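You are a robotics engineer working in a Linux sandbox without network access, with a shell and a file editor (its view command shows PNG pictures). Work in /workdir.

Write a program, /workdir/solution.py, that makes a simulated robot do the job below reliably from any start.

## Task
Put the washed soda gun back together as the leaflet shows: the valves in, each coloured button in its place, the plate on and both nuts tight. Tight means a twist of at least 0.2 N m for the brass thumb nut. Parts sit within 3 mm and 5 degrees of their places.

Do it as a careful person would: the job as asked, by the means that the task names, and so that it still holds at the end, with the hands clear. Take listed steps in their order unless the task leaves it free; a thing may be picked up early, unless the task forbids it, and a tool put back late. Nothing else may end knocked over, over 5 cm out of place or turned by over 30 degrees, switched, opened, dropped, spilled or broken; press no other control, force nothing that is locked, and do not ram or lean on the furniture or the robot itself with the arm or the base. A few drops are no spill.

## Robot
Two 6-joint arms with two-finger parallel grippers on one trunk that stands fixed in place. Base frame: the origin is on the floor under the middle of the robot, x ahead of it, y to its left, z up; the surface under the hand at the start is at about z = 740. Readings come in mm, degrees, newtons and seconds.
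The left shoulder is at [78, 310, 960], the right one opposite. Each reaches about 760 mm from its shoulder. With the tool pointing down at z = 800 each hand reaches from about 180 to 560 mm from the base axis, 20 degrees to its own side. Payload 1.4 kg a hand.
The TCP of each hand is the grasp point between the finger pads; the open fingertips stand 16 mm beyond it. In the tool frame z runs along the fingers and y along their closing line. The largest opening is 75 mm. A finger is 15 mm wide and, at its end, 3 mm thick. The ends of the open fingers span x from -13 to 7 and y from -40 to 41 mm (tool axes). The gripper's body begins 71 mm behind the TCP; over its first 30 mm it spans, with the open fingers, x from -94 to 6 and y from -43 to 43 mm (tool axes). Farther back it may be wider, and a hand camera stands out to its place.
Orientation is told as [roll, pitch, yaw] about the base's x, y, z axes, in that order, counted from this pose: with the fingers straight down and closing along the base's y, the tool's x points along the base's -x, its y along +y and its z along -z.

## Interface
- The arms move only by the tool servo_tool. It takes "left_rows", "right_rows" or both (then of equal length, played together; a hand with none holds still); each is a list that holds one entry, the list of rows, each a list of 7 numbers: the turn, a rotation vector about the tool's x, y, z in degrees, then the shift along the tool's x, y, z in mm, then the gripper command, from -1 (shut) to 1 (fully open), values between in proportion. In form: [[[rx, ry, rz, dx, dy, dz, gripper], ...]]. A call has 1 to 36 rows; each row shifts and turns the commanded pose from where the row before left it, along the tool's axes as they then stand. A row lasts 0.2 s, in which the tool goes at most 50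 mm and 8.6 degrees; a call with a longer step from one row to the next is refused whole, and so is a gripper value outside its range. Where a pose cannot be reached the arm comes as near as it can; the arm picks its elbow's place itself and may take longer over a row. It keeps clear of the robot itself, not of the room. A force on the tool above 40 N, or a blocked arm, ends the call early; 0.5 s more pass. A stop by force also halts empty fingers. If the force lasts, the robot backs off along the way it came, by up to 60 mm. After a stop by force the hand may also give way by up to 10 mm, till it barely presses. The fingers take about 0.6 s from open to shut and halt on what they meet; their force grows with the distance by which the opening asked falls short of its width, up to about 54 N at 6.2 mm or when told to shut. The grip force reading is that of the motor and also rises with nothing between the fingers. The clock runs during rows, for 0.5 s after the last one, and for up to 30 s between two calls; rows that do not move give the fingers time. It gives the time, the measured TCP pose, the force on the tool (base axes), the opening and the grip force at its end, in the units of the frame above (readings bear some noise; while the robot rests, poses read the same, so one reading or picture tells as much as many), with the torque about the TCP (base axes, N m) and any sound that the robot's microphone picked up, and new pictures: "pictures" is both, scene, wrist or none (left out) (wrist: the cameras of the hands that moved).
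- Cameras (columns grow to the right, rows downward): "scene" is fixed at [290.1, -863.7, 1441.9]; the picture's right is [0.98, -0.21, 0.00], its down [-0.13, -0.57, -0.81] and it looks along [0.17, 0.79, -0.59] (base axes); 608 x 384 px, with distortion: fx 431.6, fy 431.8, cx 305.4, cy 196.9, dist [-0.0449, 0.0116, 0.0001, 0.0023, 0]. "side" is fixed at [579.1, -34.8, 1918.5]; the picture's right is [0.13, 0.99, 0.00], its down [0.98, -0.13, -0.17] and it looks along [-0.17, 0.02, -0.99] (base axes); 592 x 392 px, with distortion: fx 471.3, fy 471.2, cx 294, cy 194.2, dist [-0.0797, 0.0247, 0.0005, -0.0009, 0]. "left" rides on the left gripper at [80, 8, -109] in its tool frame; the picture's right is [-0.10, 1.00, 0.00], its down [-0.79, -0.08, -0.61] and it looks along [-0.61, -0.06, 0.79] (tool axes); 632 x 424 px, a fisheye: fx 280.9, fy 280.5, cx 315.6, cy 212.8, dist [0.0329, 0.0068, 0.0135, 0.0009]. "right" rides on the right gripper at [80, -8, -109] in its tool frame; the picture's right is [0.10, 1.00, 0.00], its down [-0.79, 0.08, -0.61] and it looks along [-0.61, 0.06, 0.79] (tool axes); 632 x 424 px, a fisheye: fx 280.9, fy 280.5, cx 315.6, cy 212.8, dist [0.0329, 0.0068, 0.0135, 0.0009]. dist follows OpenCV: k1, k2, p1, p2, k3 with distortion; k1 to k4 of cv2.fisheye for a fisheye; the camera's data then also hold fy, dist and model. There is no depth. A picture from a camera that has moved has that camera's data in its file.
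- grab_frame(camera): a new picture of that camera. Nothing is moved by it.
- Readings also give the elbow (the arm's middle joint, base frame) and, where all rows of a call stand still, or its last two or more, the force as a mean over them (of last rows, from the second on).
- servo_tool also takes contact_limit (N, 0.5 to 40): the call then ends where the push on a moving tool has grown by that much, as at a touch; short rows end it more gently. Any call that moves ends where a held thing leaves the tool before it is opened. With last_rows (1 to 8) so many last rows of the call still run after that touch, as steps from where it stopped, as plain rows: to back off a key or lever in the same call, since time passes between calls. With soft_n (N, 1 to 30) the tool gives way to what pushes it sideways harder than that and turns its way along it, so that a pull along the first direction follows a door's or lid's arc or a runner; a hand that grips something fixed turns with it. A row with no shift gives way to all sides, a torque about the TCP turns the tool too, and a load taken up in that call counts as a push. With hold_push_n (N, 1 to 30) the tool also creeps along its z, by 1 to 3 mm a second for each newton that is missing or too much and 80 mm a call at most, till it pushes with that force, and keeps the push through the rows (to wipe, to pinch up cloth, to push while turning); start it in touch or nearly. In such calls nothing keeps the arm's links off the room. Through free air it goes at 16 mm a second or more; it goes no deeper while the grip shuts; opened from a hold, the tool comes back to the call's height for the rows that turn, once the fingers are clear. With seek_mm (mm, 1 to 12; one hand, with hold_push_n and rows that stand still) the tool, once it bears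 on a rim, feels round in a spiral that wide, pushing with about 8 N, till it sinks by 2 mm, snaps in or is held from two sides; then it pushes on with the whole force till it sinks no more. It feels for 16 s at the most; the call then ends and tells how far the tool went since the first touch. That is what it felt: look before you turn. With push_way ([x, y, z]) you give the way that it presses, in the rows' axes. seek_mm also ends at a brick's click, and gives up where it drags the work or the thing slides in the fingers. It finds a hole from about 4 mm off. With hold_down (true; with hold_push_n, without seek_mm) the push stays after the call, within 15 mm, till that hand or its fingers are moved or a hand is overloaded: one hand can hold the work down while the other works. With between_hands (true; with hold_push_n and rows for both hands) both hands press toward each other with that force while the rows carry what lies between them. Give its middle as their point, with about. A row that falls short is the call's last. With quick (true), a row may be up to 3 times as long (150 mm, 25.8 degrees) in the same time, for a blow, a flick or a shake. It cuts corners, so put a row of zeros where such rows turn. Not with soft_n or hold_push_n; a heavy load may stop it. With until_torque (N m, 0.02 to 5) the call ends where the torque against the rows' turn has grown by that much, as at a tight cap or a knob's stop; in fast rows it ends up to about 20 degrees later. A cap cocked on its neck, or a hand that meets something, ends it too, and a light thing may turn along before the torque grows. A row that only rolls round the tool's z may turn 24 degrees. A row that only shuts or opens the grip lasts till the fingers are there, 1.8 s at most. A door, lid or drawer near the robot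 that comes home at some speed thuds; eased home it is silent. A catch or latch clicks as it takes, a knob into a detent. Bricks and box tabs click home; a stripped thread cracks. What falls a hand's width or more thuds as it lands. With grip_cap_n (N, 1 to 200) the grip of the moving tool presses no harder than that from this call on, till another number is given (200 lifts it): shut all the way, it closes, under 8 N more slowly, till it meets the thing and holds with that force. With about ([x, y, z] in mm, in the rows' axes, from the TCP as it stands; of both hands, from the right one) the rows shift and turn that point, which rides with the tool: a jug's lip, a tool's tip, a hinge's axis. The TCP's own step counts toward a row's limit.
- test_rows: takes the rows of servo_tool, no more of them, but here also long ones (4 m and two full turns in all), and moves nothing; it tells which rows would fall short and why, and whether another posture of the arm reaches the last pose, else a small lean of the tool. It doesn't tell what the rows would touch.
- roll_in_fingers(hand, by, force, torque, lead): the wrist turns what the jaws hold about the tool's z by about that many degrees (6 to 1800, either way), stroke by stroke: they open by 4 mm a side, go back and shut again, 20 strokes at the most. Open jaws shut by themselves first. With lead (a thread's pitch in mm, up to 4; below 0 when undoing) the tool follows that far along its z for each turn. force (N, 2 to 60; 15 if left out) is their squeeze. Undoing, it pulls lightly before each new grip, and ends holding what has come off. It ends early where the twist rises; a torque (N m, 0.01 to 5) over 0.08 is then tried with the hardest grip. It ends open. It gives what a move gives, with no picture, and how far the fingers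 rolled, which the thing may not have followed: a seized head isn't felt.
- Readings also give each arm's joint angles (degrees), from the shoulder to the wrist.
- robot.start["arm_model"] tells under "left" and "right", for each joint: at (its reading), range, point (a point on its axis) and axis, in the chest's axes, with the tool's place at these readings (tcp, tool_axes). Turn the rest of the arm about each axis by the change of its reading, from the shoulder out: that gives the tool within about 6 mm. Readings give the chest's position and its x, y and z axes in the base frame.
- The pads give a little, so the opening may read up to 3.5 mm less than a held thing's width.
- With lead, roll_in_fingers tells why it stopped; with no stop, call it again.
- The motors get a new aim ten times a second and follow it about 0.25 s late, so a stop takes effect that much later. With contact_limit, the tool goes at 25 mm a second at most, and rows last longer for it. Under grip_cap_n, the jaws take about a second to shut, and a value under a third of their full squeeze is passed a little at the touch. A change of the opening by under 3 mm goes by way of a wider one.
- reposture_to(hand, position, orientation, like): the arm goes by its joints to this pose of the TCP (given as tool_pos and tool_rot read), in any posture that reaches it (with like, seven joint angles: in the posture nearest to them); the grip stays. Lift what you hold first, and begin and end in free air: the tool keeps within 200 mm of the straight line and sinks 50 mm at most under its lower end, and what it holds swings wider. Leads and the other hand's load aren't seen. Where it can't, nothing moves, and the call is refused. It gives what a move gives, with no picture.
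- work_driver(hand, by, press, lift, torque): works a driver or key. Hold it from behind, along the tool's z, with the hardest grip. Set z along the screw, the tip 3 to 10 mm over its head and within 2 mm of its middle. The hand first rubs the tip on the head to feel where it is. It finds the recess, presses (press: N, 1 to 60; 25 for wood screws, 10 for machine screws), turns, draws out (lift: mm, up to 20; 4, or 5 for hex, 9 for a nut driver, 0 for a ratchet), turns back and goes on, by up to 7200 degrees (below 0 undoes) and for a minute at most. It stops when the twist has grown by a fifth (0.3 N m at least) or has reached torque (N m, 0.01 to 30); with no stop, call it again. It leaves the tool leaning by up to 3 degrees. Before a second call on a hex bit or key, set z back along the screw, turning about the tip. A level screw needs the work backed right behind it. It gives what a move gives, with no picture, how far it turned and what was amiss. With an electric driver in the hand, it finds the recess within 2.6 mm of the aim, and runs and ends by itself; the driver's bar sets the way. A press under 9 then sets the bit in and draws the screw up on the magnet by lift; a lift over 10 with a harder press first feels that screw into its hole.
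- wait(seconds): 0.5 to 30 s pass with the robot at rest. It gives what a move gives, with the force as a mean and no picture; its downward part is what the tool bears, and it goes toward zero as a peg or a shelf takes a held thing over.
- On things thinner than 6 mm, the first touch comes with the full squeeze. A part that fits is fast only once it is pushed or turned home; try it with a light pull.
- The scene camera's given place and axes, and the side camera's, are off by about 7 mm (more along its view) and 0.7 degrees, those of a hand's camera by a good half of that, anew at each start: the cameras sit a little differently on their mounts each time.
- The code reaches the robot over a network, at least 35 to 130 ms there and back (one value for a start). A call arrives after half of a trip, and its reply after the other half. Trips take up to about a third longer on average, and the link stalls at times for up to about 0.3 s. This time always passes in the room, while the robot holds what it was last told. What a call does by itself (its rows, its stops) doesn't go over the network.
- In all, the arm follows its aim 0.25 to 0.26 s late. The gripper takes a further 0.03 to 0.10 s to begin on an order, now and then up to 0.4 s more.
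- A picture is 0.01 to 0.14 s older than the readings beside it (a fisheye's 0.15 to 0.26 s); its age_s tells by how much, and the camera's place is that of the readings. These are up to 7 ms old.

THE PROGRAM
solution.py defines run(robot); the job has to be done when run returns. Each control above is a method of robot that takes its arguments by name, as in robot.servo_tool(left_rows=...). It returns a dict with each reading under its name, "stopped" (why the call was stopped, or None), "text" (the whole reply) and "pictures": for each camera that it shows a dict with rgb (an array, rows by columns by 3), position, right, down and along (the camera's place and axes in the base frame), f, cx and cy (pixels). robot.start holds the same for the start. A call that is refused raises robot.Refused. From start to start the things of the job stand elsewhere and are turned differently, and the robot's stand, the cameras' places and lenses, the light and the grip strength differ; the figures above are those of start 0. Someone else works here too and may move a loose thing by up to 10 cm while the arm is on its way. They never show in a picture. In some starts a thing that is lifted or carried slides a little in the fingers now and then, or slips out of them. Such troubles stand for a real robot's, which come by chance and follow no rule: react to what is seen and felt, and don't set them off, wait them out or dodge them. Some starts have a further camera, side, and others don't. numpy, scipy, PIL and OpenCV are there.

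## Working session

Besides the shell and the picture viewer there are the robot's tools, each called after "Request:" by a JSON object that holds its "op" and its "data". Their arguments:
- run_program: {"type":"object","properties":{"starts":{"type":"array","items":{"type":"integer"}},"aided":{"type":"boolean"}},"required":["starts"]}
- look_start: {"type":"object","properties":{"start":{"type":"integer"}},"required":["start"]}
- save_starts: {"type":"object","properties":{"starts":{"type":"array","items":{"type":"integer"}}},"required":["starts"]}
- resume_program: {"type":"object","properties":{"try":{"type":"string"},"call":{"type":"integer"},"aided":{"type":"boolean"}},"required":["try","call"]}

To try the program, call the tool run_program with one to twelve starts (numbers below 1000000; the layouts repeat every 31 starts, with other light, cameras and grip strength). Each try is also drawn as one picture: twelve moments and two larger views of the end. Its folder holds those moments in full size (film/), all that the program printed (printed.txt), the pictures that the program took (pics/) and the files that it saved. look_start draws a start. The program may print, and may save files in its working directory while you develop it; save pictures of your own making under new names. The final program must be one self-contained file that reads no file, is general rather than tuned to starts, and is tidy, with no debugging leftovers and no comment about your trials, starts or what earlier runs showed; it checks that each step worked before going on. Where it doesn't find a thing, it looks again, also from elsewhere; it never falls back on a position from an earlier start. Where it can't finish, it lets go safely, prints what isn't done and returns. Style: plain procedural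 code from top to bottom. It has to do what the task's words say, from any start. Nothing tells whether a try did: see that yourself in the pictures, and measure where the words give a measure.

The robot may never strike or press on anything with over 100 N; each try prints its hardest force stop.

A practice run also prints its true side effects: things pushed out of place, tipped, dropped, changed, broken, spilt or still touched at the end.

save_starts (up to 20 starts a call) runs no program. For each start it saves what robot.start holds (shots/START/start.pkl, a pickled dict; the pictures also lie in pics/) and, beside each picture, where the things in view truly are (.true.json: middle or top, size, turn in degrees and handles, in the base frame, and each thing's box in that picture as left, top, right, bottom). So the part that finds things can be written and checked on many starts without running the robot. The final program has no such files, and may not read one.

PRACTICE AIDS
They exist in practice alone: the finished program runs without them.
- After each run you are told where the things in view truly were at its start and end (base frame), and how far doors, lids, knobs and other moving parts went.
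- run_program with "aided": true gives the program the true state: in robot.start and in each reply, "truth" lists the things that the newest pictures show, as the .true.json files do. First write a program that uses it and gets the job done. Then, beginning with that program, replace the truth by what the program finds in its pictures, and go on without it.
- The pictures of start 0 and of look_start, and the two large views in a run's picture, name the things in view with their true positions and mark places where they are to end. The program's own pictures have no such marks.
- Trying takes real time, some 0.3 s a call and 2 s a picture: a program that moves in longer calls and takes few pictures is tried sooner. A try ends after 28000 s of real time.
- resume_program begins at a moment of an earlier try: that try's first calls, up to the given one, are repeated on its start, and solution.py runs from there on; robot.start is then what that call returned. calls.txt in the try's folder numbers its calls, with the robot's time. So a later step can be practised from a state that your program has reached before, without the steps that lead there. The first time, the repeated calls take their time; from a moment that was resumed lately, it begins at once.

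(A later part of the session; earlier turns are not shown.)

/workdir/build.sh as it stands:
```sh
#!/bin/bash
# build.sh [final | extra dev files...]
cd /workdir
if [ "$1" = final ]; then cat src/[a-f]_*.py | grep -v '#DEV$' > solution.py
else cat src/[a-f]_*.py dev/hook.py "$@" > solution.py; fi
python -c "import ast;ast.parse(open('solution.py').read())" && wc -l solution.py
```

```bash
cd /workdir; cat src/f_steps.py
```

```text
# ---------------------------------------------------------------- getting to know the table

# Where the left hand first looks from: x, y, z, heading, lean. The right hand does so mirrored.
SURVEY = [(290, 330, 980, 0, 5), (440, 330, 970, 0, 12), (450, 100, 970, -20, 12), (300, 100, 980, -20, 5)]
# Each colour as red over green, green over blue and brightness, all as logarithms.
HUES = {'blue': (-0.54, -0.46, -0.24), 'brown': (0.45, 0.26, -0.74), 'yellow': (0.22, 1.11, -0.37),
        'green': (-0.78, 0.60, -0.43), 'red': (1.18, 0.02, -0.18), 'orange': (0.64, 0.80, -0.06)}
EVERYWHERE, ATTEMPTS = 1000, 7
ATTEMPTS = 3  #DEV
# A nut runs down this many degrees, 1 mm a turn, and is taken to be tight at this twist in N m.
THREAD, TIGHT = 2160, 0.4


def begin(robot):
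    job.robot, job.reply, job.hand, job.held, job.grip, job.loose = robot, robot.start, 'left', None, None, []
    job.errors, job.lag = {hand: np.zeros((2, 6)) for hand in HANDS}, {}
    job.command, job.width, job.mount, job.drags, job.overviews = {}, {}, {}, 0, 0
    # Till they have been found, the large things are kept far under the floor.
    job.board, job.plate, job.gun, job.leaflet, job.wall = (new_thing(kind, -5000 * Z, np.eye(3))
                                                            for kind in ('board', 'plate', 'gun', 'leaflet', 'wall'))
    for hand in HANDS:
        (p, R), picture = arm_pose(read_joints(robot.start, hand)), robot.start['pictures'][hand]
        axes = turn(turn_of(np.array([picture['right'], picture['down'], picture['along']]).T))
        job.mount[hand] = dict(p=(picture['position'] - SHOULDER[hand] - p) @ R, R=R.T @ axes)
        job.width[hand] = min(75, robot.start[hand + '_width'])
        take_command(hand)


def overview(hand):
    """Views of the hand's half of the table from high up, from somewhat elsewhere each time."""
    side, aside = np.sign(SHOULDER[hand][1]), (0, 1, -1)[job.overviews // 2 % 3]
    job.overviews += 1
    views = [follow(hand, [joints_for(hand, np.array([x, side * (y + 40 * aside), z]), attitude(side * (heading + 15 * aside), lean))],
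                    8, picture=True) for x, y, z, heading, lean in SURVEY]
    follow(hand, [PARKED[hand]])
    return views


def calibrate(views, reaches):
    doubts = [[30, 30, 0.1, 0.05, 0.05, 8], [5, 5, 0.5, 0.2, 0.2, 5], [5, 5, 3, 2, 2, 5]]
    shares = adjust(views, [job.board, job.plate, job.gun], doubts, reaches, calibrate=True)
    trace('calibrate', shares, 'gun', job.gun['p'], bearing(job.gun['R'][:, 0]), *[e.ravel() for e in job.errors.values()])  #DEV
    return shares


def survey():
    """Looks the table over with both hands, finds everything on it and calibrates arms and cameras on the large things."""
    views, boards, job.overviews = [], [], job.overviews + job.overviews % 2
    for hand in HANDS:
        follow(hand, [PARKED[hand]])
    for hand in HANDS:
        own = overview(hand)
        find_mount(hand, own + [new_view(hand, job.robot.start)])
        boards.append(find_board(hand, own))
        views += own
    job.board = max(boards, key=lambda found: found[1])[0]
    for hand, (board, _) in zip(HANDS, boards):
        job.errors[hand][1, 0] += np.clip(job.board['p'][0] - board['p'][0], -30, 30)
    for view in views:
        aim(view)
    adjust(views, [job.board], [30, 30, 0.1, 0.05, 0.05, 8], (20, 14, 10, 7, 5, 4, 3), calibrate=True)
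    job.plate, job.gun = locate('plate', views, BOARD + 14, 2.5), locate('gun', views, GUN_TOP, 2.0)
    fit_gun(views, [])
    if calibrate(views, (4, 3, 2, 2, 1.5)).min() < 0.3:
        raise Trouble('board, plate and gun are not all in sight')
    job.leaflet, job.loose, job.focus = find_leaflet(views), [job.plate], job.gun['p']
    job.wall = new_thing('wall', place_on(job.board, -790 * X), job.board['R'])
    look_round(views, likely_spots([study(view) for view in views], job.board['p'], EVERYWHERE), job.board['p'], EVERYWHERE, 12)
    calibrate(views, (14, 10, 7, 5, 4, 3, 2, 2, 1.5))
    fit_gun(views, [])
    calibrate(views, (5, 4, 3, 2, 2, 1.5))
    find_parts(views, job.board['p'], EVERYWHERE)


def fit_gun(views, guesses):
    """Fits the gun, with all that is on it, from where it was and from these guesses, each also end for end and a port off."""
    fitted, shares = [], []
    for guess in [job.gun] + guesses:
        for angle, slide in zip(*combinations((0, 180), (0, -28, 28))):
            gun = dict(job.gun, riders=[dict(rider) for rider in job.gun['riders']])
            shift_thing(gun, place_on(guess, slide * X) - gun['p'], guess['R'] @ about(Z, angle) @ gun['R'].T)
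            share = adjust(views, [gun], [8, 8, 2, 1.2, 1.2, 6], (12, 8, 5, 3, 2))[0]
            ends = adjust(views, [new_thing('gun ends', gun['p'], gun['R'])], [1, 1, 1, 0.3, 0.3, 0.5], (3, 2), [gun])[0]
            fitted, shares = fitted + [gun], shares + [share + 0.5 * ends]
    best = fitted[int(np.argmax(shares))]
    shift_thing(job.gun, best['p'] - job.gun['p'], best['R'] @ job.gun['R'].T)
    trace('fit gun', np.array(shares), job.gun['p'], bearing(job.gun['R'][:, 0]), true_near(views[-1], 'gun', job.gun['p']))  #DEV


def look_round(views, spots, centre, radius, count):
    """Adds close views of what has been seen least round a place, above all of these spots."""
    grid = table_grid(30.0).reshape(-1, 3)
    grid = grid[(length((grid - centre)[:, :2]) < radius) & may_hold_part(grid)]
    points = np.vstack([grid, *spots])
    worth = np.r_[0.15 * np.exp(-distance_to(job.board, grid) / 50), 8 / (8 + np.arange(len(spots)))]
    apart = length(points[:, None] - points)
    seen = sum((sight_weights(view, points) ** 2 for view in views), 0 * worth)
    for _ in range(count if len(points) else 0):
        need = worth * np.exp(-2 * seen)
        k = (need * (np.exp(-(apart / 90) ** 2) @ need)).argmax()
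        view = look_at(points[k], 185, [view for view in views if sight_weights(view, points[k:k + 1])[0] > 0.5])
        trace('look round', points[k], need[k], view and (view['hand'], length(view['eye'] - points[k])))  #DEV
        seen += 0.5 * np.exp(-(apart[k] / 40) ** 2) + (sight_weights(view, points) ** 2 if view else 0)
        views += [view] if view else []


def find_parts(views, centre, radius):
    """Finds the lacking parts round a place; while any still lack, it looks again and is content with less."""
    for least in (0.45, 0.4, 0.33):
        spots = gather(views, centre, radius, least)
        if not lacking():
            return
        look_round(views, spots, centre, radius, 4)
    gather(views, centre, radius, FAINT)
    gather(views, job.gun['p'], 130, 0.4, GUN_TOP + 15 - BOARD)


def looks_at(point, distance):
    views = []
    for _ in range(2):
        views += filter(None, [look_at(point, distance, views)])
    if not views:
        raise Trouble('there is no good place to look from')
    return views


def refind_gun():
    views = looks_at(job.gun['p'] + 30 * Z, 210)
    fit_gun(views, [locate('gun', views, GUN_TOP, 2.0)])
    refind_board(views + [view for view in [look_at(place_on(job.board, RACK_HOLES.mean(0)), 230)] if view])
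    return views


def refind_board(views):
    """The board lies loose and may have slid, with all that stands on it."""
    board, doubts, reaches = dict(job.board), [15, 15, 0.1, 0.05, 0.05, 2], (40, 28, 20, 14, 10, 7, 4, 3)
    share = adjust(views, [board], doubts, reaches, [job.gun])[0]
    if share < 0.25:
        park(job.hand)
        views = overview('left') + overview('right')
        board = locate('board', views, BOARD, 8)
        share = adjust(views, [board], doubts, reaches, [job.gun])[0]
    trace('board moved', board['p'] - job.board['p'], turn_of(board['R'] @ job.board['R'].T), share, len(views))  #DEV
    if share > 0.25 and length(board['p'] - job.board['p']) > 7:
        job.board['riders'] = [part for part in job.loose if ground_at(part['p']) > BOARD - 3]
        shift_thing(job.board, board['p'] - job.board['p'], board['R'] @ job.board['R'].T)
        job.board['riders'] = []


def refind_plate():
    views = looks_at(job.plate['p'] + 10 * Z, 260)
    guesses = [locate('plate', views, top, 2.5) for top in (BOARD + 14, BOARD + 5, TABLE + 5, GUN_TOP + 22)]
    shares = [adjust(views, [guess], [5, 5, 3, 4, 4, 5], (7, 5, 3, 2, 1.5), [job.gun])[0] for guess in guesses]
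    job.plate.update(guesses[int(np.argmax(shares))])
    trace('refind plate', shares, job.plate['p'], tilt_of(job.plate))  #DEV


def loose(kind):
    return [part for part in job.loose if part['kind'] == kind]


def forget(part):
    job.loose = [one for one in job.loose if one is not part]


def part_on(seat):
    return next((part for part in job.gun['riders'] if part['seat'] is seat), None)


def parts_for(seat):
    """The loose parts that suit a seat; the buttons are first shared out among the open colours as fits best."""
    parts = loose(seat['kind'])
    if seat['kind'] != 'button':
        return parts
    colours = [one['colour'] for one in SEATS if 'colour' in one and not part_on(one)]
    misfit = np.array([[length((part['hue'] - HUES[name]) / [0.1, 0.12, 0.35]) for part in parts] for name in colours])
    rows, columns = linear_sum_assignment(misfit.reshape(len(colours), -1) ** 2)
    return [parts[k] for row, k in zip(rows, columns)
            if colours[row] == seat['colour'] and (len(parts) == len(colours) or misfit[row, k] < 2.5)]


# ---------------------------------------------------------------- keeping things in sight

def sight_part(view, part, span):
    """Fits a resting part in a close view; tells whether it is there and as the plan took it to be."""
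    if part is job.plate:
        found = dict(part)
        there = adjust([view], [found], [span, span, 1, 0.5, 0.5, 3], np.geomspace(1.5 * span, 1.5, 8), obstacles([part]))[0] > 0.4
        trace('plate', found['p'], there, true_near(view, 'plate', part['p']))  #DEV
    else:
        views, others = [study(view)], [job.board, job.gun]
        for other in job.loose:
            if 0 < length(other['p'] - part['p']) < 60 and other is not job.plate:
                blot_out(views, other)
        turns = np.arange(-4 * span, 4 * span + 1, span) if 15 < tilt_of(part) < 165 else [0]
        found = polish(views, best_match(views, [dict(part, R=about(Z, a) @ part['R']) for a in turns], span, 1, others), others)
        reverse = best_match(views, [dict(found, R=swing(Z, -found['R'][:, 2]))], 5, 1, others)
        trace('sight', found['kind'], found['p'], 'moved', found['p'] - part['p'], 'tilt', tilt_of(found), found['score'], 'reverse', reverse['score'], true_near(view, part['kind'], part['p']))  #DEV
        there = found['score'] > max(FAINT, reverse['score'] - 0.03)
        # A glancing view tells little of the part's distance.
        sight = unit(part['p'] - view['eye'])
        found['p'] = found['p'] - sight * [1, 1, 0] * ((found['p'] - part['p']) @ sight) * max(0, 1 - (sight[2] / 0.35) ** 2)
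    if there:
        part.update(found)
    return there


def sight_gun(view):
    """Fits the gun in a close view; where the plate in the hand covers it, the little that shows only trims its place."""
    was = job.gun['p']  #DEV
    held = [job.held] if job.held else []
    if job.held is job.plate and length((job.plate['p'] - job.gun['p'])[:2]) < 25:
        share = adjust([view], [job.gun], [0.7, 0.7, 0.4, 0.1, 0.1, 0.25], (3, 2.5, 2, 1.5), held)[0]
        trace('gun under plate', job.gun['p'] - was, share)  #DEV
        return
    share = adjust([view], [job.gun], [4, 4, 2, 0.7, 0.7, 2], (14, 10, 7, 5, 3.5, 2.5, 2, 1.5), held)[0]
    trace('gun', job.gun['p'], 'moved', job.gun['p'] - was, 'tilt', tilt_of(job.gun), share)  #DEV
    if share < 0.2:
        raise Trouble('the gun is not where it was')


def carry_with(pose):
    job.held.update(p=place_on(pose, job.grip['p']), R=pose['R'] @ job.grip['R'])


def note_grip(pose):
    job.grip.update(p=(job.held['p'] - pose['p']) @ pose['R'], R=pose['R'].T @ job.held['R'])


def sight_held(view, search=False):
    """Fits the part in the fingers; a search in free air also finds one that has slid or swung there."""
    part, across = job.held, view['R'][:, 1]
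    was, share = job.grip['p'], 0  #DEV
    if view['width'] < 4:
        raise Trouble('the %s has left the fingers' % part['kind'])
    carry_with(view)
    if part is job.plate:
        guesses = [dict(part, R=about(across, a) @ part['R']) for a in (0, -6, 6, -13, 13, -22, 22)]
        shares = [adjust([view], [one], [3, 1, 3, 1, 4, 1], (10, 6, 4, 2.5, 1.5), [job.gun], axes=view['R'])[0] for one in guesses]
        part.update(guesses[int(np.argmax(shares))])
        share = max(shares)  #DEV
    else:
        if search:
            search_held(view, across)
        adjust([view], [part], [0.5, 0.3, 0.5, 0.5, 0.8 + search, 0.5], (2, 1.5), [job.gun], axes=view['R'])
    note_grip(view)
    trace('held', job.grip['p'], 'axis', job.grip['R'][:, 2], 'moved', job.grip['p'] - was, share, 'at', part['p'], true_near(view, part['kind'], part['p']))  #DEV


def search_held(view, across):
    """A picture does not tell the part's distance, so one that has moved since it was first seen is taken to have sunk."""
    part, views = job.held, [study(view)]
    plane = unit(np.cross(across, part['p'] - view['eye'])), 0.1 * across
    here = best_match(views, [part], 1 if 'seen' in job.grip else 3, 0.5, plane=plane)
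    moved = best_match(views, [dict(part, R=about(across, a) @ part['R']) for a in (0, -10, 10, -20, 20, -35, 35)],
                       9, 0.6, plane=(Z if 'seen' in job.grip else plane[0], plane[1]))
    trace('held scores', here['score'], moved['score'], length(moved['p'] - part['p']), length(turn_of(moved['R'] @ part['R'].T)))  #DEV
    part.update(moved if moved['score'] > max(0.3, here['score'] + 0.15) else here)
    job.grip['seen'] = True


def presence(views, part, seat):
    """How clearly views show a part on a seat: over 0 if it is there, under 0 if it is not."""
    gun = dict(job.gun, riders=[one for one in job.gun['riders'] if one is not part])
    if seat['kind'] == 'plate':
        return adjust(views, [dict(part)], 0.2, (2, 1.5), [gun])[0] - 0.5
    score = best_match([study(view) for view in views], [part], 1.5, 0.75, [gun, *gun['riders']])['score']
    if seat['kind'] == 'valve':
        return score + 0.15 - adjust(views, [new_thing('port', place_on(gun, seat['place']), gun['R'])], 0.4, (2, 1.5), [gun])[0]
    return score - 0.08


# ---------------------------------------------------------------- handling

def centre_jaws(hand, shift):
    """Moves the jaws sideways by rolling the wrist, which follows small steps best."""
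    goal, short = joints_of(hand)[5] + shift / np.radians(WRIST_TO_TCP[0]), 0
    for _ in range(4):
        before, short = short, goal - joints_of(hand)[5]
        if abs(short) < 0.5:
            break
        start = commanded(hand)[5] if before * short > 0 else goal - short + np.sign(short) * PLAY[5]
        follow(hand, [np.r_[commanded(hand)[:5], start + short]])
< truncated lines 286-384 >
... angle_between(job.held['R'][:, 2], job.gun['R'][:, 2]), 'yaw', bearing(job.held['R'][:, 0] @ job.gun['R']))  #DEV
    return off, unit(job.held['p'] - view['eye'])


def tool_over(seat, R, height):
    """The tool's pose, near these axes, with the held part square over its seat by this much."""
    R = squared(R)
    p = place_on(seated(seat), height * Z) - R @ job.grip['p']
    if joints_at(job.grip['hand'], p + 10 * Z, R)[1] < 0.5 or angle_between(R[:, 2], -Z) > 42:
        raise Trouble('the %s sits badly in the fingers' % seat['kind'])
    return p, R


def press_home(seat, R):
    """Pushes the held part on, gently at first; tells whether it got to its seat, and where its foot is."""
    hand = job.grip['hand']
    for force in (3, 7):
        home, R = tool_over(seat, R, -1)
        home = home + job.lag[hand]
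        path = line(hand, pose_of(hand)['p'] + job.lag[hand], home, R, 4)
        follow(hand, path + [joints_for(hand, home, R, -push * Z) for push in (force / 2, force, force)])
        off, sight = off_seat(seat)
        aside, high = off @ unit(np.cross(sight, Z)), off @ unit(Z - sight * sight[2])
        trace('home', force, 'aside', aside, 'high', high, 'along', off @ sight)  #DEV
        if abs(aside) < 2 and -3.5 < high < (5 if job.held is job.plate else 1.6) and abs(off @ sight) < 8 and angle_between(job.held['R'][:, 2], job.gun['R'][:, 2]) < 6:
            return True, off, sight
    return False, off, sight


def approach(seat, R):
    """Brings the held part over its seat and fits both; the plate, which hides the gun from there, stops beside it first."""
    hand, (p, R) = job.grip['hand'], tool_over(seat, R, SEATING[seat['kind']][1] + 28)
    aside = R[:, 1] * 55 * (seat['kind'] == 'plate')
    view = travel(hand, max(p + aside, p - aside, key=lambda place: min(joints_at(hand, place, R)[1], 30)), R)
    sight_held(view, True)
    sight_gun(view)
    lower(hand, *tool_over(seat, R, SEATING[seat['kind']][1] + 8), 4)


def put_on(seat, R):
    """Slides the held part onto its seat, aiming anew by the pictures whenever it lands on the rim."""
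    hand, part, depth = job.grip['hand'], job.held, SEATING[seat['kind']][1]
    approach(seat, R)
    off, sight = off_seat(seat)
    for dither in (0, 0, 0, 0, 0.8, -0.8, 0, 0, 1.5, -1.5, 0, 0, 2.2, -2.2, 0):
        p, R = tool_over(seat, R, depth - 8)
        p = p + dither * unit(sight * [1, 1, 0])
        follow(hand, descent(hand, p, R, RISE + 5))
        trace('put', dither, 'arm miss', (p - pose_of(hand)['p']) @ about(Z, joints_of(hand)[0]))  #DEV
        learn_lag(hand, (p - pose_of(hand)['p']) * [1, 1, 0])
        off, sight = off_seat(seat)
        if off[2] < depth - 2:
            home, off, sight = press_home(seat, R)
            if home:
                return leave_on(seat)
        # On the rim the foot's height is known, and that tells how far from the camera a small part truly is.
        if abs(off[2] - depth) < 6.5 and part is not job.plate:
            part['p'] = part['p'] - 0.8 * sight * (off[2] - depth) / sight[2]
            note_grip(pose_of(hand))
        lift(hand, 8 + max(0, depth - off[2]), False)
        if part is job.plate:
            approach(seat, R)
    raise Trouble('the %s does not go on' % seat['kind'])


def leave_on(seat):
    """Lets the held part go on its seat and makes sure that it stays there."""
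    part = job.held
    part.update(seated(seat), seat=seat)
    job.gun['riders'].append(part)
    view = let_go(2.5 if part['kind'] == 'button' else 5)
    sight_gun(view)
    trace('seated', presence([view], part, seat), true_near(view, part['kind'], part['p']), true_near(view, 'gun', part['p']))  #DEV
    if presence([view], part, seat) < 0:
        raise Trouble('the %s does not show on its seat' % part['kind'])


def turn_round(hand, pivot, p, R, angles, rise=0):
    return [joints_for(hand, pivot + about(Z, a) @ (p - pivot) + rise * Z, about(Z, a) @ R) for a in angles]


def plan_strokes(nut):
    """The hand, lean and run of headings that turn a nut furthest in one stroke."""
    best, headings = (-np.inf,), np.arange(150, -151, -10.0)
    for hand in HANDS:
        for lean in (5, 10, 15, 20, 25, 30):
            R = attitude(headings, lean + 0 * headings)
            joints, room = joints_at(hand, nut['p'] + 5 * Z - R @ pad_point(np.array(lean), 9) + 15 * Z, R)
            fine = np.flatnonzero((room > 12) & (np.abs(joints[:, 5]) < 85))
            for run in np.split(fine, np.flatnonzero(np.diff(fine) > 1) + 1):
                if len(run) > 2 and len(run) - lean / 5 > best[0]:
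                    best = len(run) - lean / 5, hand, lean, headings[run]
    if len(best) == 1:
        raise Trouble('the nut is out of reach')
    return best[1:]


def stroke(hand, nut, p, R, sweep):
    """Turns the gripped nut clockwise, in smaller steps once the thread may run out; tells how far, and if it is tight."""
    done, twist = 0, 0
    while done < sweep and twist < TIGHT:
        step = min(sweep - done, 5 if twist > TIGHT / 2 else 10 if nut['turned'] + done > THREAD - 200 else 40)
        follow(hand, turn_round(hand, nut['p'], p, R, -np.linspace(done, done + step, 2 + int(step / 7))[1:]))
        done, twist = done + step, job.reply[hand + '_moment'][2]
        if job.reply[hand + '_width'] < 20:
            raise Trouble('the fingers have slipped off the nut')
    trace('stroke', done, 'turned', nut['turned'] + done, 'twist', twist)  #DEV
    return done, twist >= TIGHT


def screw_down(seat):
    """Turns a nut down stroke by stroke, till it holds against a twist well over the one that is asked for."""
    nut = part_on(seat)
    hand, lean, headings = plan_strokes(nut)
    R = attitude(headings[0], lean)
    trace('strokes', hand, lean, headings[[0, -1]])  #DEV
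    sight_gun(travel(hand, nut['p'] + 50 * Z, R, 38))
    while nut.setdefault('turned', 0) < 2 * THREAD:
        nut['p'] = seated(seat)['p'] - min(nut['turned'], THREAD) / 360 * Z
        p = nut['p'] + 5 * Z - R @ pad_point(np.array(lean), 9)
        lower(hand, p, R, 2.5, 20)
        shut_on(hand, 25)
        done, held_fast = stroke(hand, nut, p, R, headings[0] - headings[-1])
        nut['turned'] += done
        # A stop before the thread can have run out counts only if the next stroke meets it at once as well.
        nut['tight'], nut['stopped'] = held_fast and (nut['turned'] > THREAD - 250 or nut.get('stopped') and done <= 40), held_fast
        follow(hand, [joints_of(hand)])
        set_opening(hand, 38)
        if nut['tight']:
            view = lift(hand, 40)
            trace('tight', true_near(view, 'nut', nut['p']))  #DEV
            return
        follow(hand, turn_round(hand, nut['p'], p, R, np.arange(-done, 0, 15), 20))
    raise Trouble('the nut does not get tight')


def pull(hand, p, R, pad, stud, shift):
    """Draws the gripped stud along in short, gentle pulls.

    Feet that hang over the board's edge would take the board along. There the gun is walked like a
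    cupboard: tipped to one side while it is slack, then drawn on so that the raised foot lands on the board.
    """
    way, far = unit(shift), 0
    centres, axes = (values[:, 0] for values in trailed(stud, flat(way)[None]))
    for step in range(int(length(shift) / 9) + 6):
        k, ahead = int(np.clip(far / 10, 0, 24)), min(far + 28, length(shift) + 12)
        sway = (-1) ** step * int(climbing(centres, axes)[k])
        axis = np.array([axes[k].real, axes[k].imag, 0])
        side, tipped = sway * np.cross(axis, Z), about(axis, 6 * sway) @ R
        slack = [joints_for(hand, p + (far + 4) * way + 12 * side, tipped, 4 * Z + 8 * side, pad)] * 5 * abs(sway)
        taut = joints_for(hand, p + ahead * way + 12 * side, tipped, 13 * Z + 4 * way + 2 * side, pad)
        slack and (follow(hand, np.linspace(commanded(hand), slack[0], 5)[1:]), trace('slack', (pose_of(hand)['p'] - p) @ np.array([way, np.cross(axis, Z), Z]).T, 'roll', turn_of(pose_of(hand)['R'] @ R.T) @ axis))  #DEV
        follow(hand, slack[:1] + list(np.linspace(slack[0] if slack else commanded(hand), taut, 6)[1:]))
        far = (pose_of(hand)['p'] - p) @ way
        trace('pull', sway, (pose_of(hand)['p'] - p) @ np.array([way, np.cross(axis, Z), Z]).T, 'roll', turn_of(pose_of(hand)['R'] @ R.T) @ axis, 'F', job.reply[hand + '_contact_force'] @ np.array([way, np.cross(axis, Z), Z]).T, 'over', overhang(centres, axes)[k].round())  #DEV
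        if far > length(shift) - 8:
            break


def drag_gun(stud, shift):
    """Eases the gun up by a stud, within the hand's payload, and draws it along the table."""
    _, hand, (heading, lean) = grips_on_stud(stud, shift)
    R, pad = attitude(heading, lean), pad_point(lean, STUD_HOLD[1])
    sight_gun(travel(hand, place_on(job.gun, STUDS[stud] + STUD_HOLD[0] * Z) - R @ pad + 35 * Z, R, 22))
    p = place_on(job.gun, STUDS[stud] + STUD_HOLD[0] * Z) - R @ pad
    lower(hand, p, R, 2)
    shut_on(hand, STUD_HOLD[2])
    pull(hand, p, R, pad, stud, shift)
    here = np.r_[pose_of(hand)['p'][:2], p[2]]
    trace('dragged', here - p, 'of', shift)  #DEV
    follow(hand, [joints_for(hand, here, R, share * 13 * Z, pad) for share in np.linspace(1, 0, 8)])
    here = pose_of(hand)['p']
    follow(hand, [joints_for(hand, here, R)] * 2)
    set_opening(hand, 26)
    axis = trailed(stud, flat(unit(here - p))[None])[1][min(24, round(length(here - p) / 10)), 0]
    axes = about(Z, np.angle(axis, deg=True))
    shift_thing(job.gun, (here + R @ pad - axes @ STUDS[stud] - job.gun['p']) * [1, 1, 0], axes @ job.gun['R'].T)
    view = lift(hand, 40)
    trace('gun guess', job.gun['p'], bearing(job.gun['R'][:, 0]), true_near(view, 'gun', p), true_near(view, 'board', p))  #DEV
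    refind_gun()


# ---------------------------------------------------------------- the job

def make_room():
    """Draws the gun to where both hands can work on it and it bars no part, first moving what is in its way."""
    for _ in range(16):
        plan = plan_drag()
        if not plan:
            return
        stud, shift, poses, in_the_way = plan
        if all(relay(part, poses) for part in in_the_way):
            job.drags += 1
            drag_gun(stud, shift)


def fit(seat):
    """Puts a part on its seat; a part that lies or is far off is first stood up nearby."""
    for _ in range(7):
        if not parts_for(seat):
            raise Trouble('the %s is not in sight' % seat['kind'])
        part = min(parts_for(seat), key=lambda part: from_shoulders(part['p']).min() + 3 * tilt_of(part))
        _, grip, R = plan_seating(part, seat)
        grip and trace('FIT', seat['name'].replace(' ', '_'), part['p'], grip['hand'], grip['heading'], grip['lean'])  #DEV
        if not grip:
            relay(part)
        elif take(part, grip):
            return put_on(seat, R)
    raise Trouble('the %s does not come to stand within reach' % seat['kind'])


def get_clear():
    """Lets go of what is not to be carried, raises the hand that moved last and sets down what it holds."""
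    hand = job.hand
    if job.held and job.reply[hand + '_width'] < 4:
        if job.held is job.plate:
            job.plate.update(p=np.r_[pose_of(hand)['p'][:2], BOARD + 2.5])
            job.loose.append(job.plate)
        job.held = job.grip = None
    if not job.held and job.width[hand] == 0:
        set_opening(hand, job.reply[hand + '_width'] + 12)
    if pose_of(hand)['p'][2] < GUN_TOP + 70:
        lift(hand, 35, False)
    if job.held:
        set_down()


def covered(seat):
    """Tells whether what has been put on since keeps the part on this seat in its place."""
    later = [part['seat'] for part in job.gun['riders'] if SEAT_ORDER.index(part['kind']) > SEAT_ORDER.index(seat['kind'])]
    return part_on(seat).get('tight') or any(one['kind'] != 'button' or (one['place'] == seat['place']).all() for one in later)


def review_seats(views):
    """Corrects what is taken to be on the gun: a part may have come off, and one thought lost may be on after all."""
    for seat in SEATS:
        part = part_on(seat)
        if part and not covered(seat) and presence(views, part, seat) < 0:
            trace('OFF', seat['name'])  #DEV
            job.gun['riders'] = [one for one in job.gun['riders'] if one is not part]
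            job.loose += [part] * (part is job.plate)
    seat = next((seat for seat in SEATS if not part_on(seat)), None)
    if seat and presence(views, seated(seat), seat) > (0.1 if seat['kind'] == 'plate' else 0.25):
        trace('ADOPT', seat['name'])  #DEV
        part = job.plate if seat['kind'] == 'plate' else {}
        part.update(seated(seat), seat=seat)
        job.gun['riders'].append(part)
        job.loose = [one for one in job.loose if length(one['p'] - part['p']) > 8]


def recover():
    """After trouble, finds anew whatever may have moved round the hand and the last part, and then all that still lacks."""
    places = np.array([pose_of(job.hand)['p'], job.focus]) * [1, 1, 0] + (BOARD + 10) * Z
    get_clear()
    review_seats(refind_gun())
    if loose('plate') and length((job.plate['p'] - places)[:, :2]).min() < 170:
        refind_plate()
    job.loose, views = [part for part in job.loose if part is job.plate or length((part['p'] - places)[:, :2]).min() > 110], []
    for place, radius, count in ((places[0], 150, 4), (places[1], 150, 4), (places[0], EVERYWHERE, 10)):
        if lacking():
            look_round(views, [place], place, radius, count)
            find_parts(views, place, radius)


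def steps_left():
    """What is still to be done, in the leaflet's order: name, step and seat."""
    steps = []
    for seat in SEATS:
        steps += [(seat['name'], fit, seat)] * (not part_on(seat))
        if seat['kind'] == 'nut' and not (part_on(seat) or {}).get('tight'):
            steps.append(('tightening ' + seat['name'], screw_down, seat))
    return steps


def work():
    """Does step after step; after trouble it puts things in order and tries again."""
    troubles, surveyed, orderly = [], False, False
    while steps_left():
        name = steps_left()[0][0] if surveyed else 'looking the table over'
        try:
            if not orderly:
                (recover if surveyed else survey)()
                surveyed = True
                make_room()
                orderly = True
                continue
            name, step, seat = steps_left()[0]
            trace('STEP', name)  #DEV
            step(seat)
        except Trouble as trouble:
            print('%s: %s' % (name, trouble))
            troubles, orderly = troubles + [name], False
            if troubles.count(name) == ATTEMPTS:
                return


def run(robot):
    begin(robot)
    work()
    for step in (get_clear, lambda: park('left'), lambda: park('right')):
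        try:
            step()
        except Trouble as trouble:
            print('while clearing the hands: %s' % trouble)
    print('not done: ' + ', '.join(step[0] for step in steps_left()) if steps_left() else 'done')
```

```bash
cd /workdir; ./build.sh; sed -n 286,385p src/f_steps.py
```

```text
1991 solution.py


def shut_on(hand, width):
    set_opening(hand, 0)
    if not width - 4.5 < job.reply[hand + '_width'] < width + 3:
        raise Trouble('the fingers did not shut on the thing as they should')


def take(part, grip):
    """Grips a loose part and lifts it, unless a closer look shows that this grip will not do; tells whether it did."""
    hand, facing = grip['hand'], 0 if part is job.plate else 2
    offset, job.focus = grip['heading'] - bearing(part['R'][:, facing]), part['p']
    if not sight_part(travel(hand, grip['p'] + 40 * Z, grip['R'], grip['opening']), part, 12):
        raise Trouble('a %s is not where it was' % part['kind'])
    for _ in range(4):
        heading = offset + bearing(part['R'][:, facing]) if part is job.plate or 15 < tilt_of(part) < 165 else grip['heading']
        p, R, axis, width = grip_poses(part, heading, grip['lean'])
        if (joints_at(hand, p + RISE * Z, R)[1] < 1 or joints_at(hand, p, R)[1] < 2
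                or crowding(hand_balls(hand, grip['opening']), p[None], R[None], obstacles([part])) > 0.95):
            trace('REPLAN')  #DEV
            lift(hand, 35, False)
            return False
        lower(hand, p, R)
        view = look(hand)
        sight_part(view, part, 5)
        miss = grip_poses(part, heading, grip['lean'])[0] - view['p']
        trace('take miss', miss)  #DEV
        if abs(miss[2]) < 2 and length(miss[:2]) < 3:
            break
    centre_jaws(hand, miss @ view['R'][:, 1])
    shut_on(hand, width)
    forget(part)
    pose, sign = pose_of(hand), np.sign(part['R'][:, 1] @ R[:, 1])
    R = np.array([np.cross(sign * Y, axis), sign * Y, axis]).T if part is job.plate else swing(Z, axis)
    job.held, job.grip = part, dict(hand=hand, p=(part['p'] - pose['p']) @ pose['R'] * [1, 0, 1], R=R, width=width,
                                    origin=(pose['R'], part['p']))
    sight_held(lift(hand, 35), True)
    return True


def let_go(gap):
    """Opens the fingers this far on each side and lifts the hand off; returns the view from there."""
    hand, width = job.grip['hand'], job.grip['width']
    job.held = job.grip = None
    follow(hand, [joints_of(hand)] * 2, width + 2 * gap)
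    return lift(hand, 35)


def set_down(shunned=()):
    """Sets the held part down on a free spot, upright if it can be, or else where it was taken from."""
    part, hand = job.held, job.grip['hand']
    grip, spots = dict(job.grip, axis=job.grip['R'][:, 2], middle=job.grip['p']), free_spots(part, shunned)
    cost, R, place = min((way_to_set_down(grip, part, upright, *spots) for upright in (True, False)), key=lambda way: way[0])
    R, place = (R, place) if cost < np.inf else job.grip['origin']
    trace('set down', cost, place, angle_between(R @ grip['axis'], Z))  #DEV
    travel(hand, place - R @ job.grip['p'] + 45 * Z, R)
    axis = R @ job.grip['R'][:, 2]
    if angle_between(axis, Z) < STEADY[part['kind']] + 3:
        R, axis = swing(axis, Z) @ R, Z
    p = np.r_[place[:2], ground_at(place) + resting_height(part['kind'], axis)] - R @ job.grip['p']
    lower(hand, p + 8 * Z, R, 2.5)
    follow(hand, descent(hand, p - 2 * Z, R) + [joints_for(hand, p + job.lag[hand] - 2 * Z, R, -push * Z) for push in (1, 2.5, 2.5)])
    carry_with(pose_of(hand))
    if part is not job.plate:
        rests = Z if angle_between(axis, Z) < 25 else about(Z, bearing(axis)) @ about(Y, LYING_TILT[part['kind']]) @ Z
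        part.update(part_at(part['kind'], part['p'], rests, ground_at(place)))
    job.loose.append(part)
    if not sight_part(let_go(7), part, 12):
        raise Trouble('a %s has not stayed as it was set down' % part['kind'])


def relay(part, shunned=()):
    """Brings a part to where it is handier; tells whether it did."""
    grip, job.focus = plan_relay(part, shunned), part['p']
    if not grip:
        raise Trouble('a %s is out of reach' % part['kind'])
    trace('RELAY', part['kind'], part['p'], tilt_of(part), grip['hand'], grip['heading'], grip['lean'])  #DEV
    if not take(part, grip):
        return False
    set_down(shunned)
    return True


def squared(R):
    """Tool axes near these with which the held part stands as it must on the gun."""
    up = job.gun['R'][:, 2]
    R = swing(R @ job.grip['R'][:, 2], up) @ R
    twist = (bearing(R @ job.grip['R'][:, 0] @ job.gun['R']) + 90) % 180 - 90 if job.held is job.plate else 0
    return about(up, -twist) @ R


def off_seat(seat):
    """Looks at gun and held part; returns how far the part's foot is from where it belongs, and the line of sight to it."""
    view = look(job.grip['hand'])
    sight_held(view)
    sight_gun(view)
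    foot = SOLIDS[seat['kind']][0, 2] * Z
    off = place_on(job.held, foot) - place_on(seated(seat), foot)
    trace('off seat', off @ view['R'][:, :2], 'over entry', off[2] - SEATING[seat['kind']][1], 'tilt', angle_between(job.held['R'][:, 2], job.gun['R'][:, 2]), 'yaw', bearing(job.held['R'][:, 0] @ job.gun['R']))  #DEV
    return off, unit(job.held['p'] - view['eye'])
```

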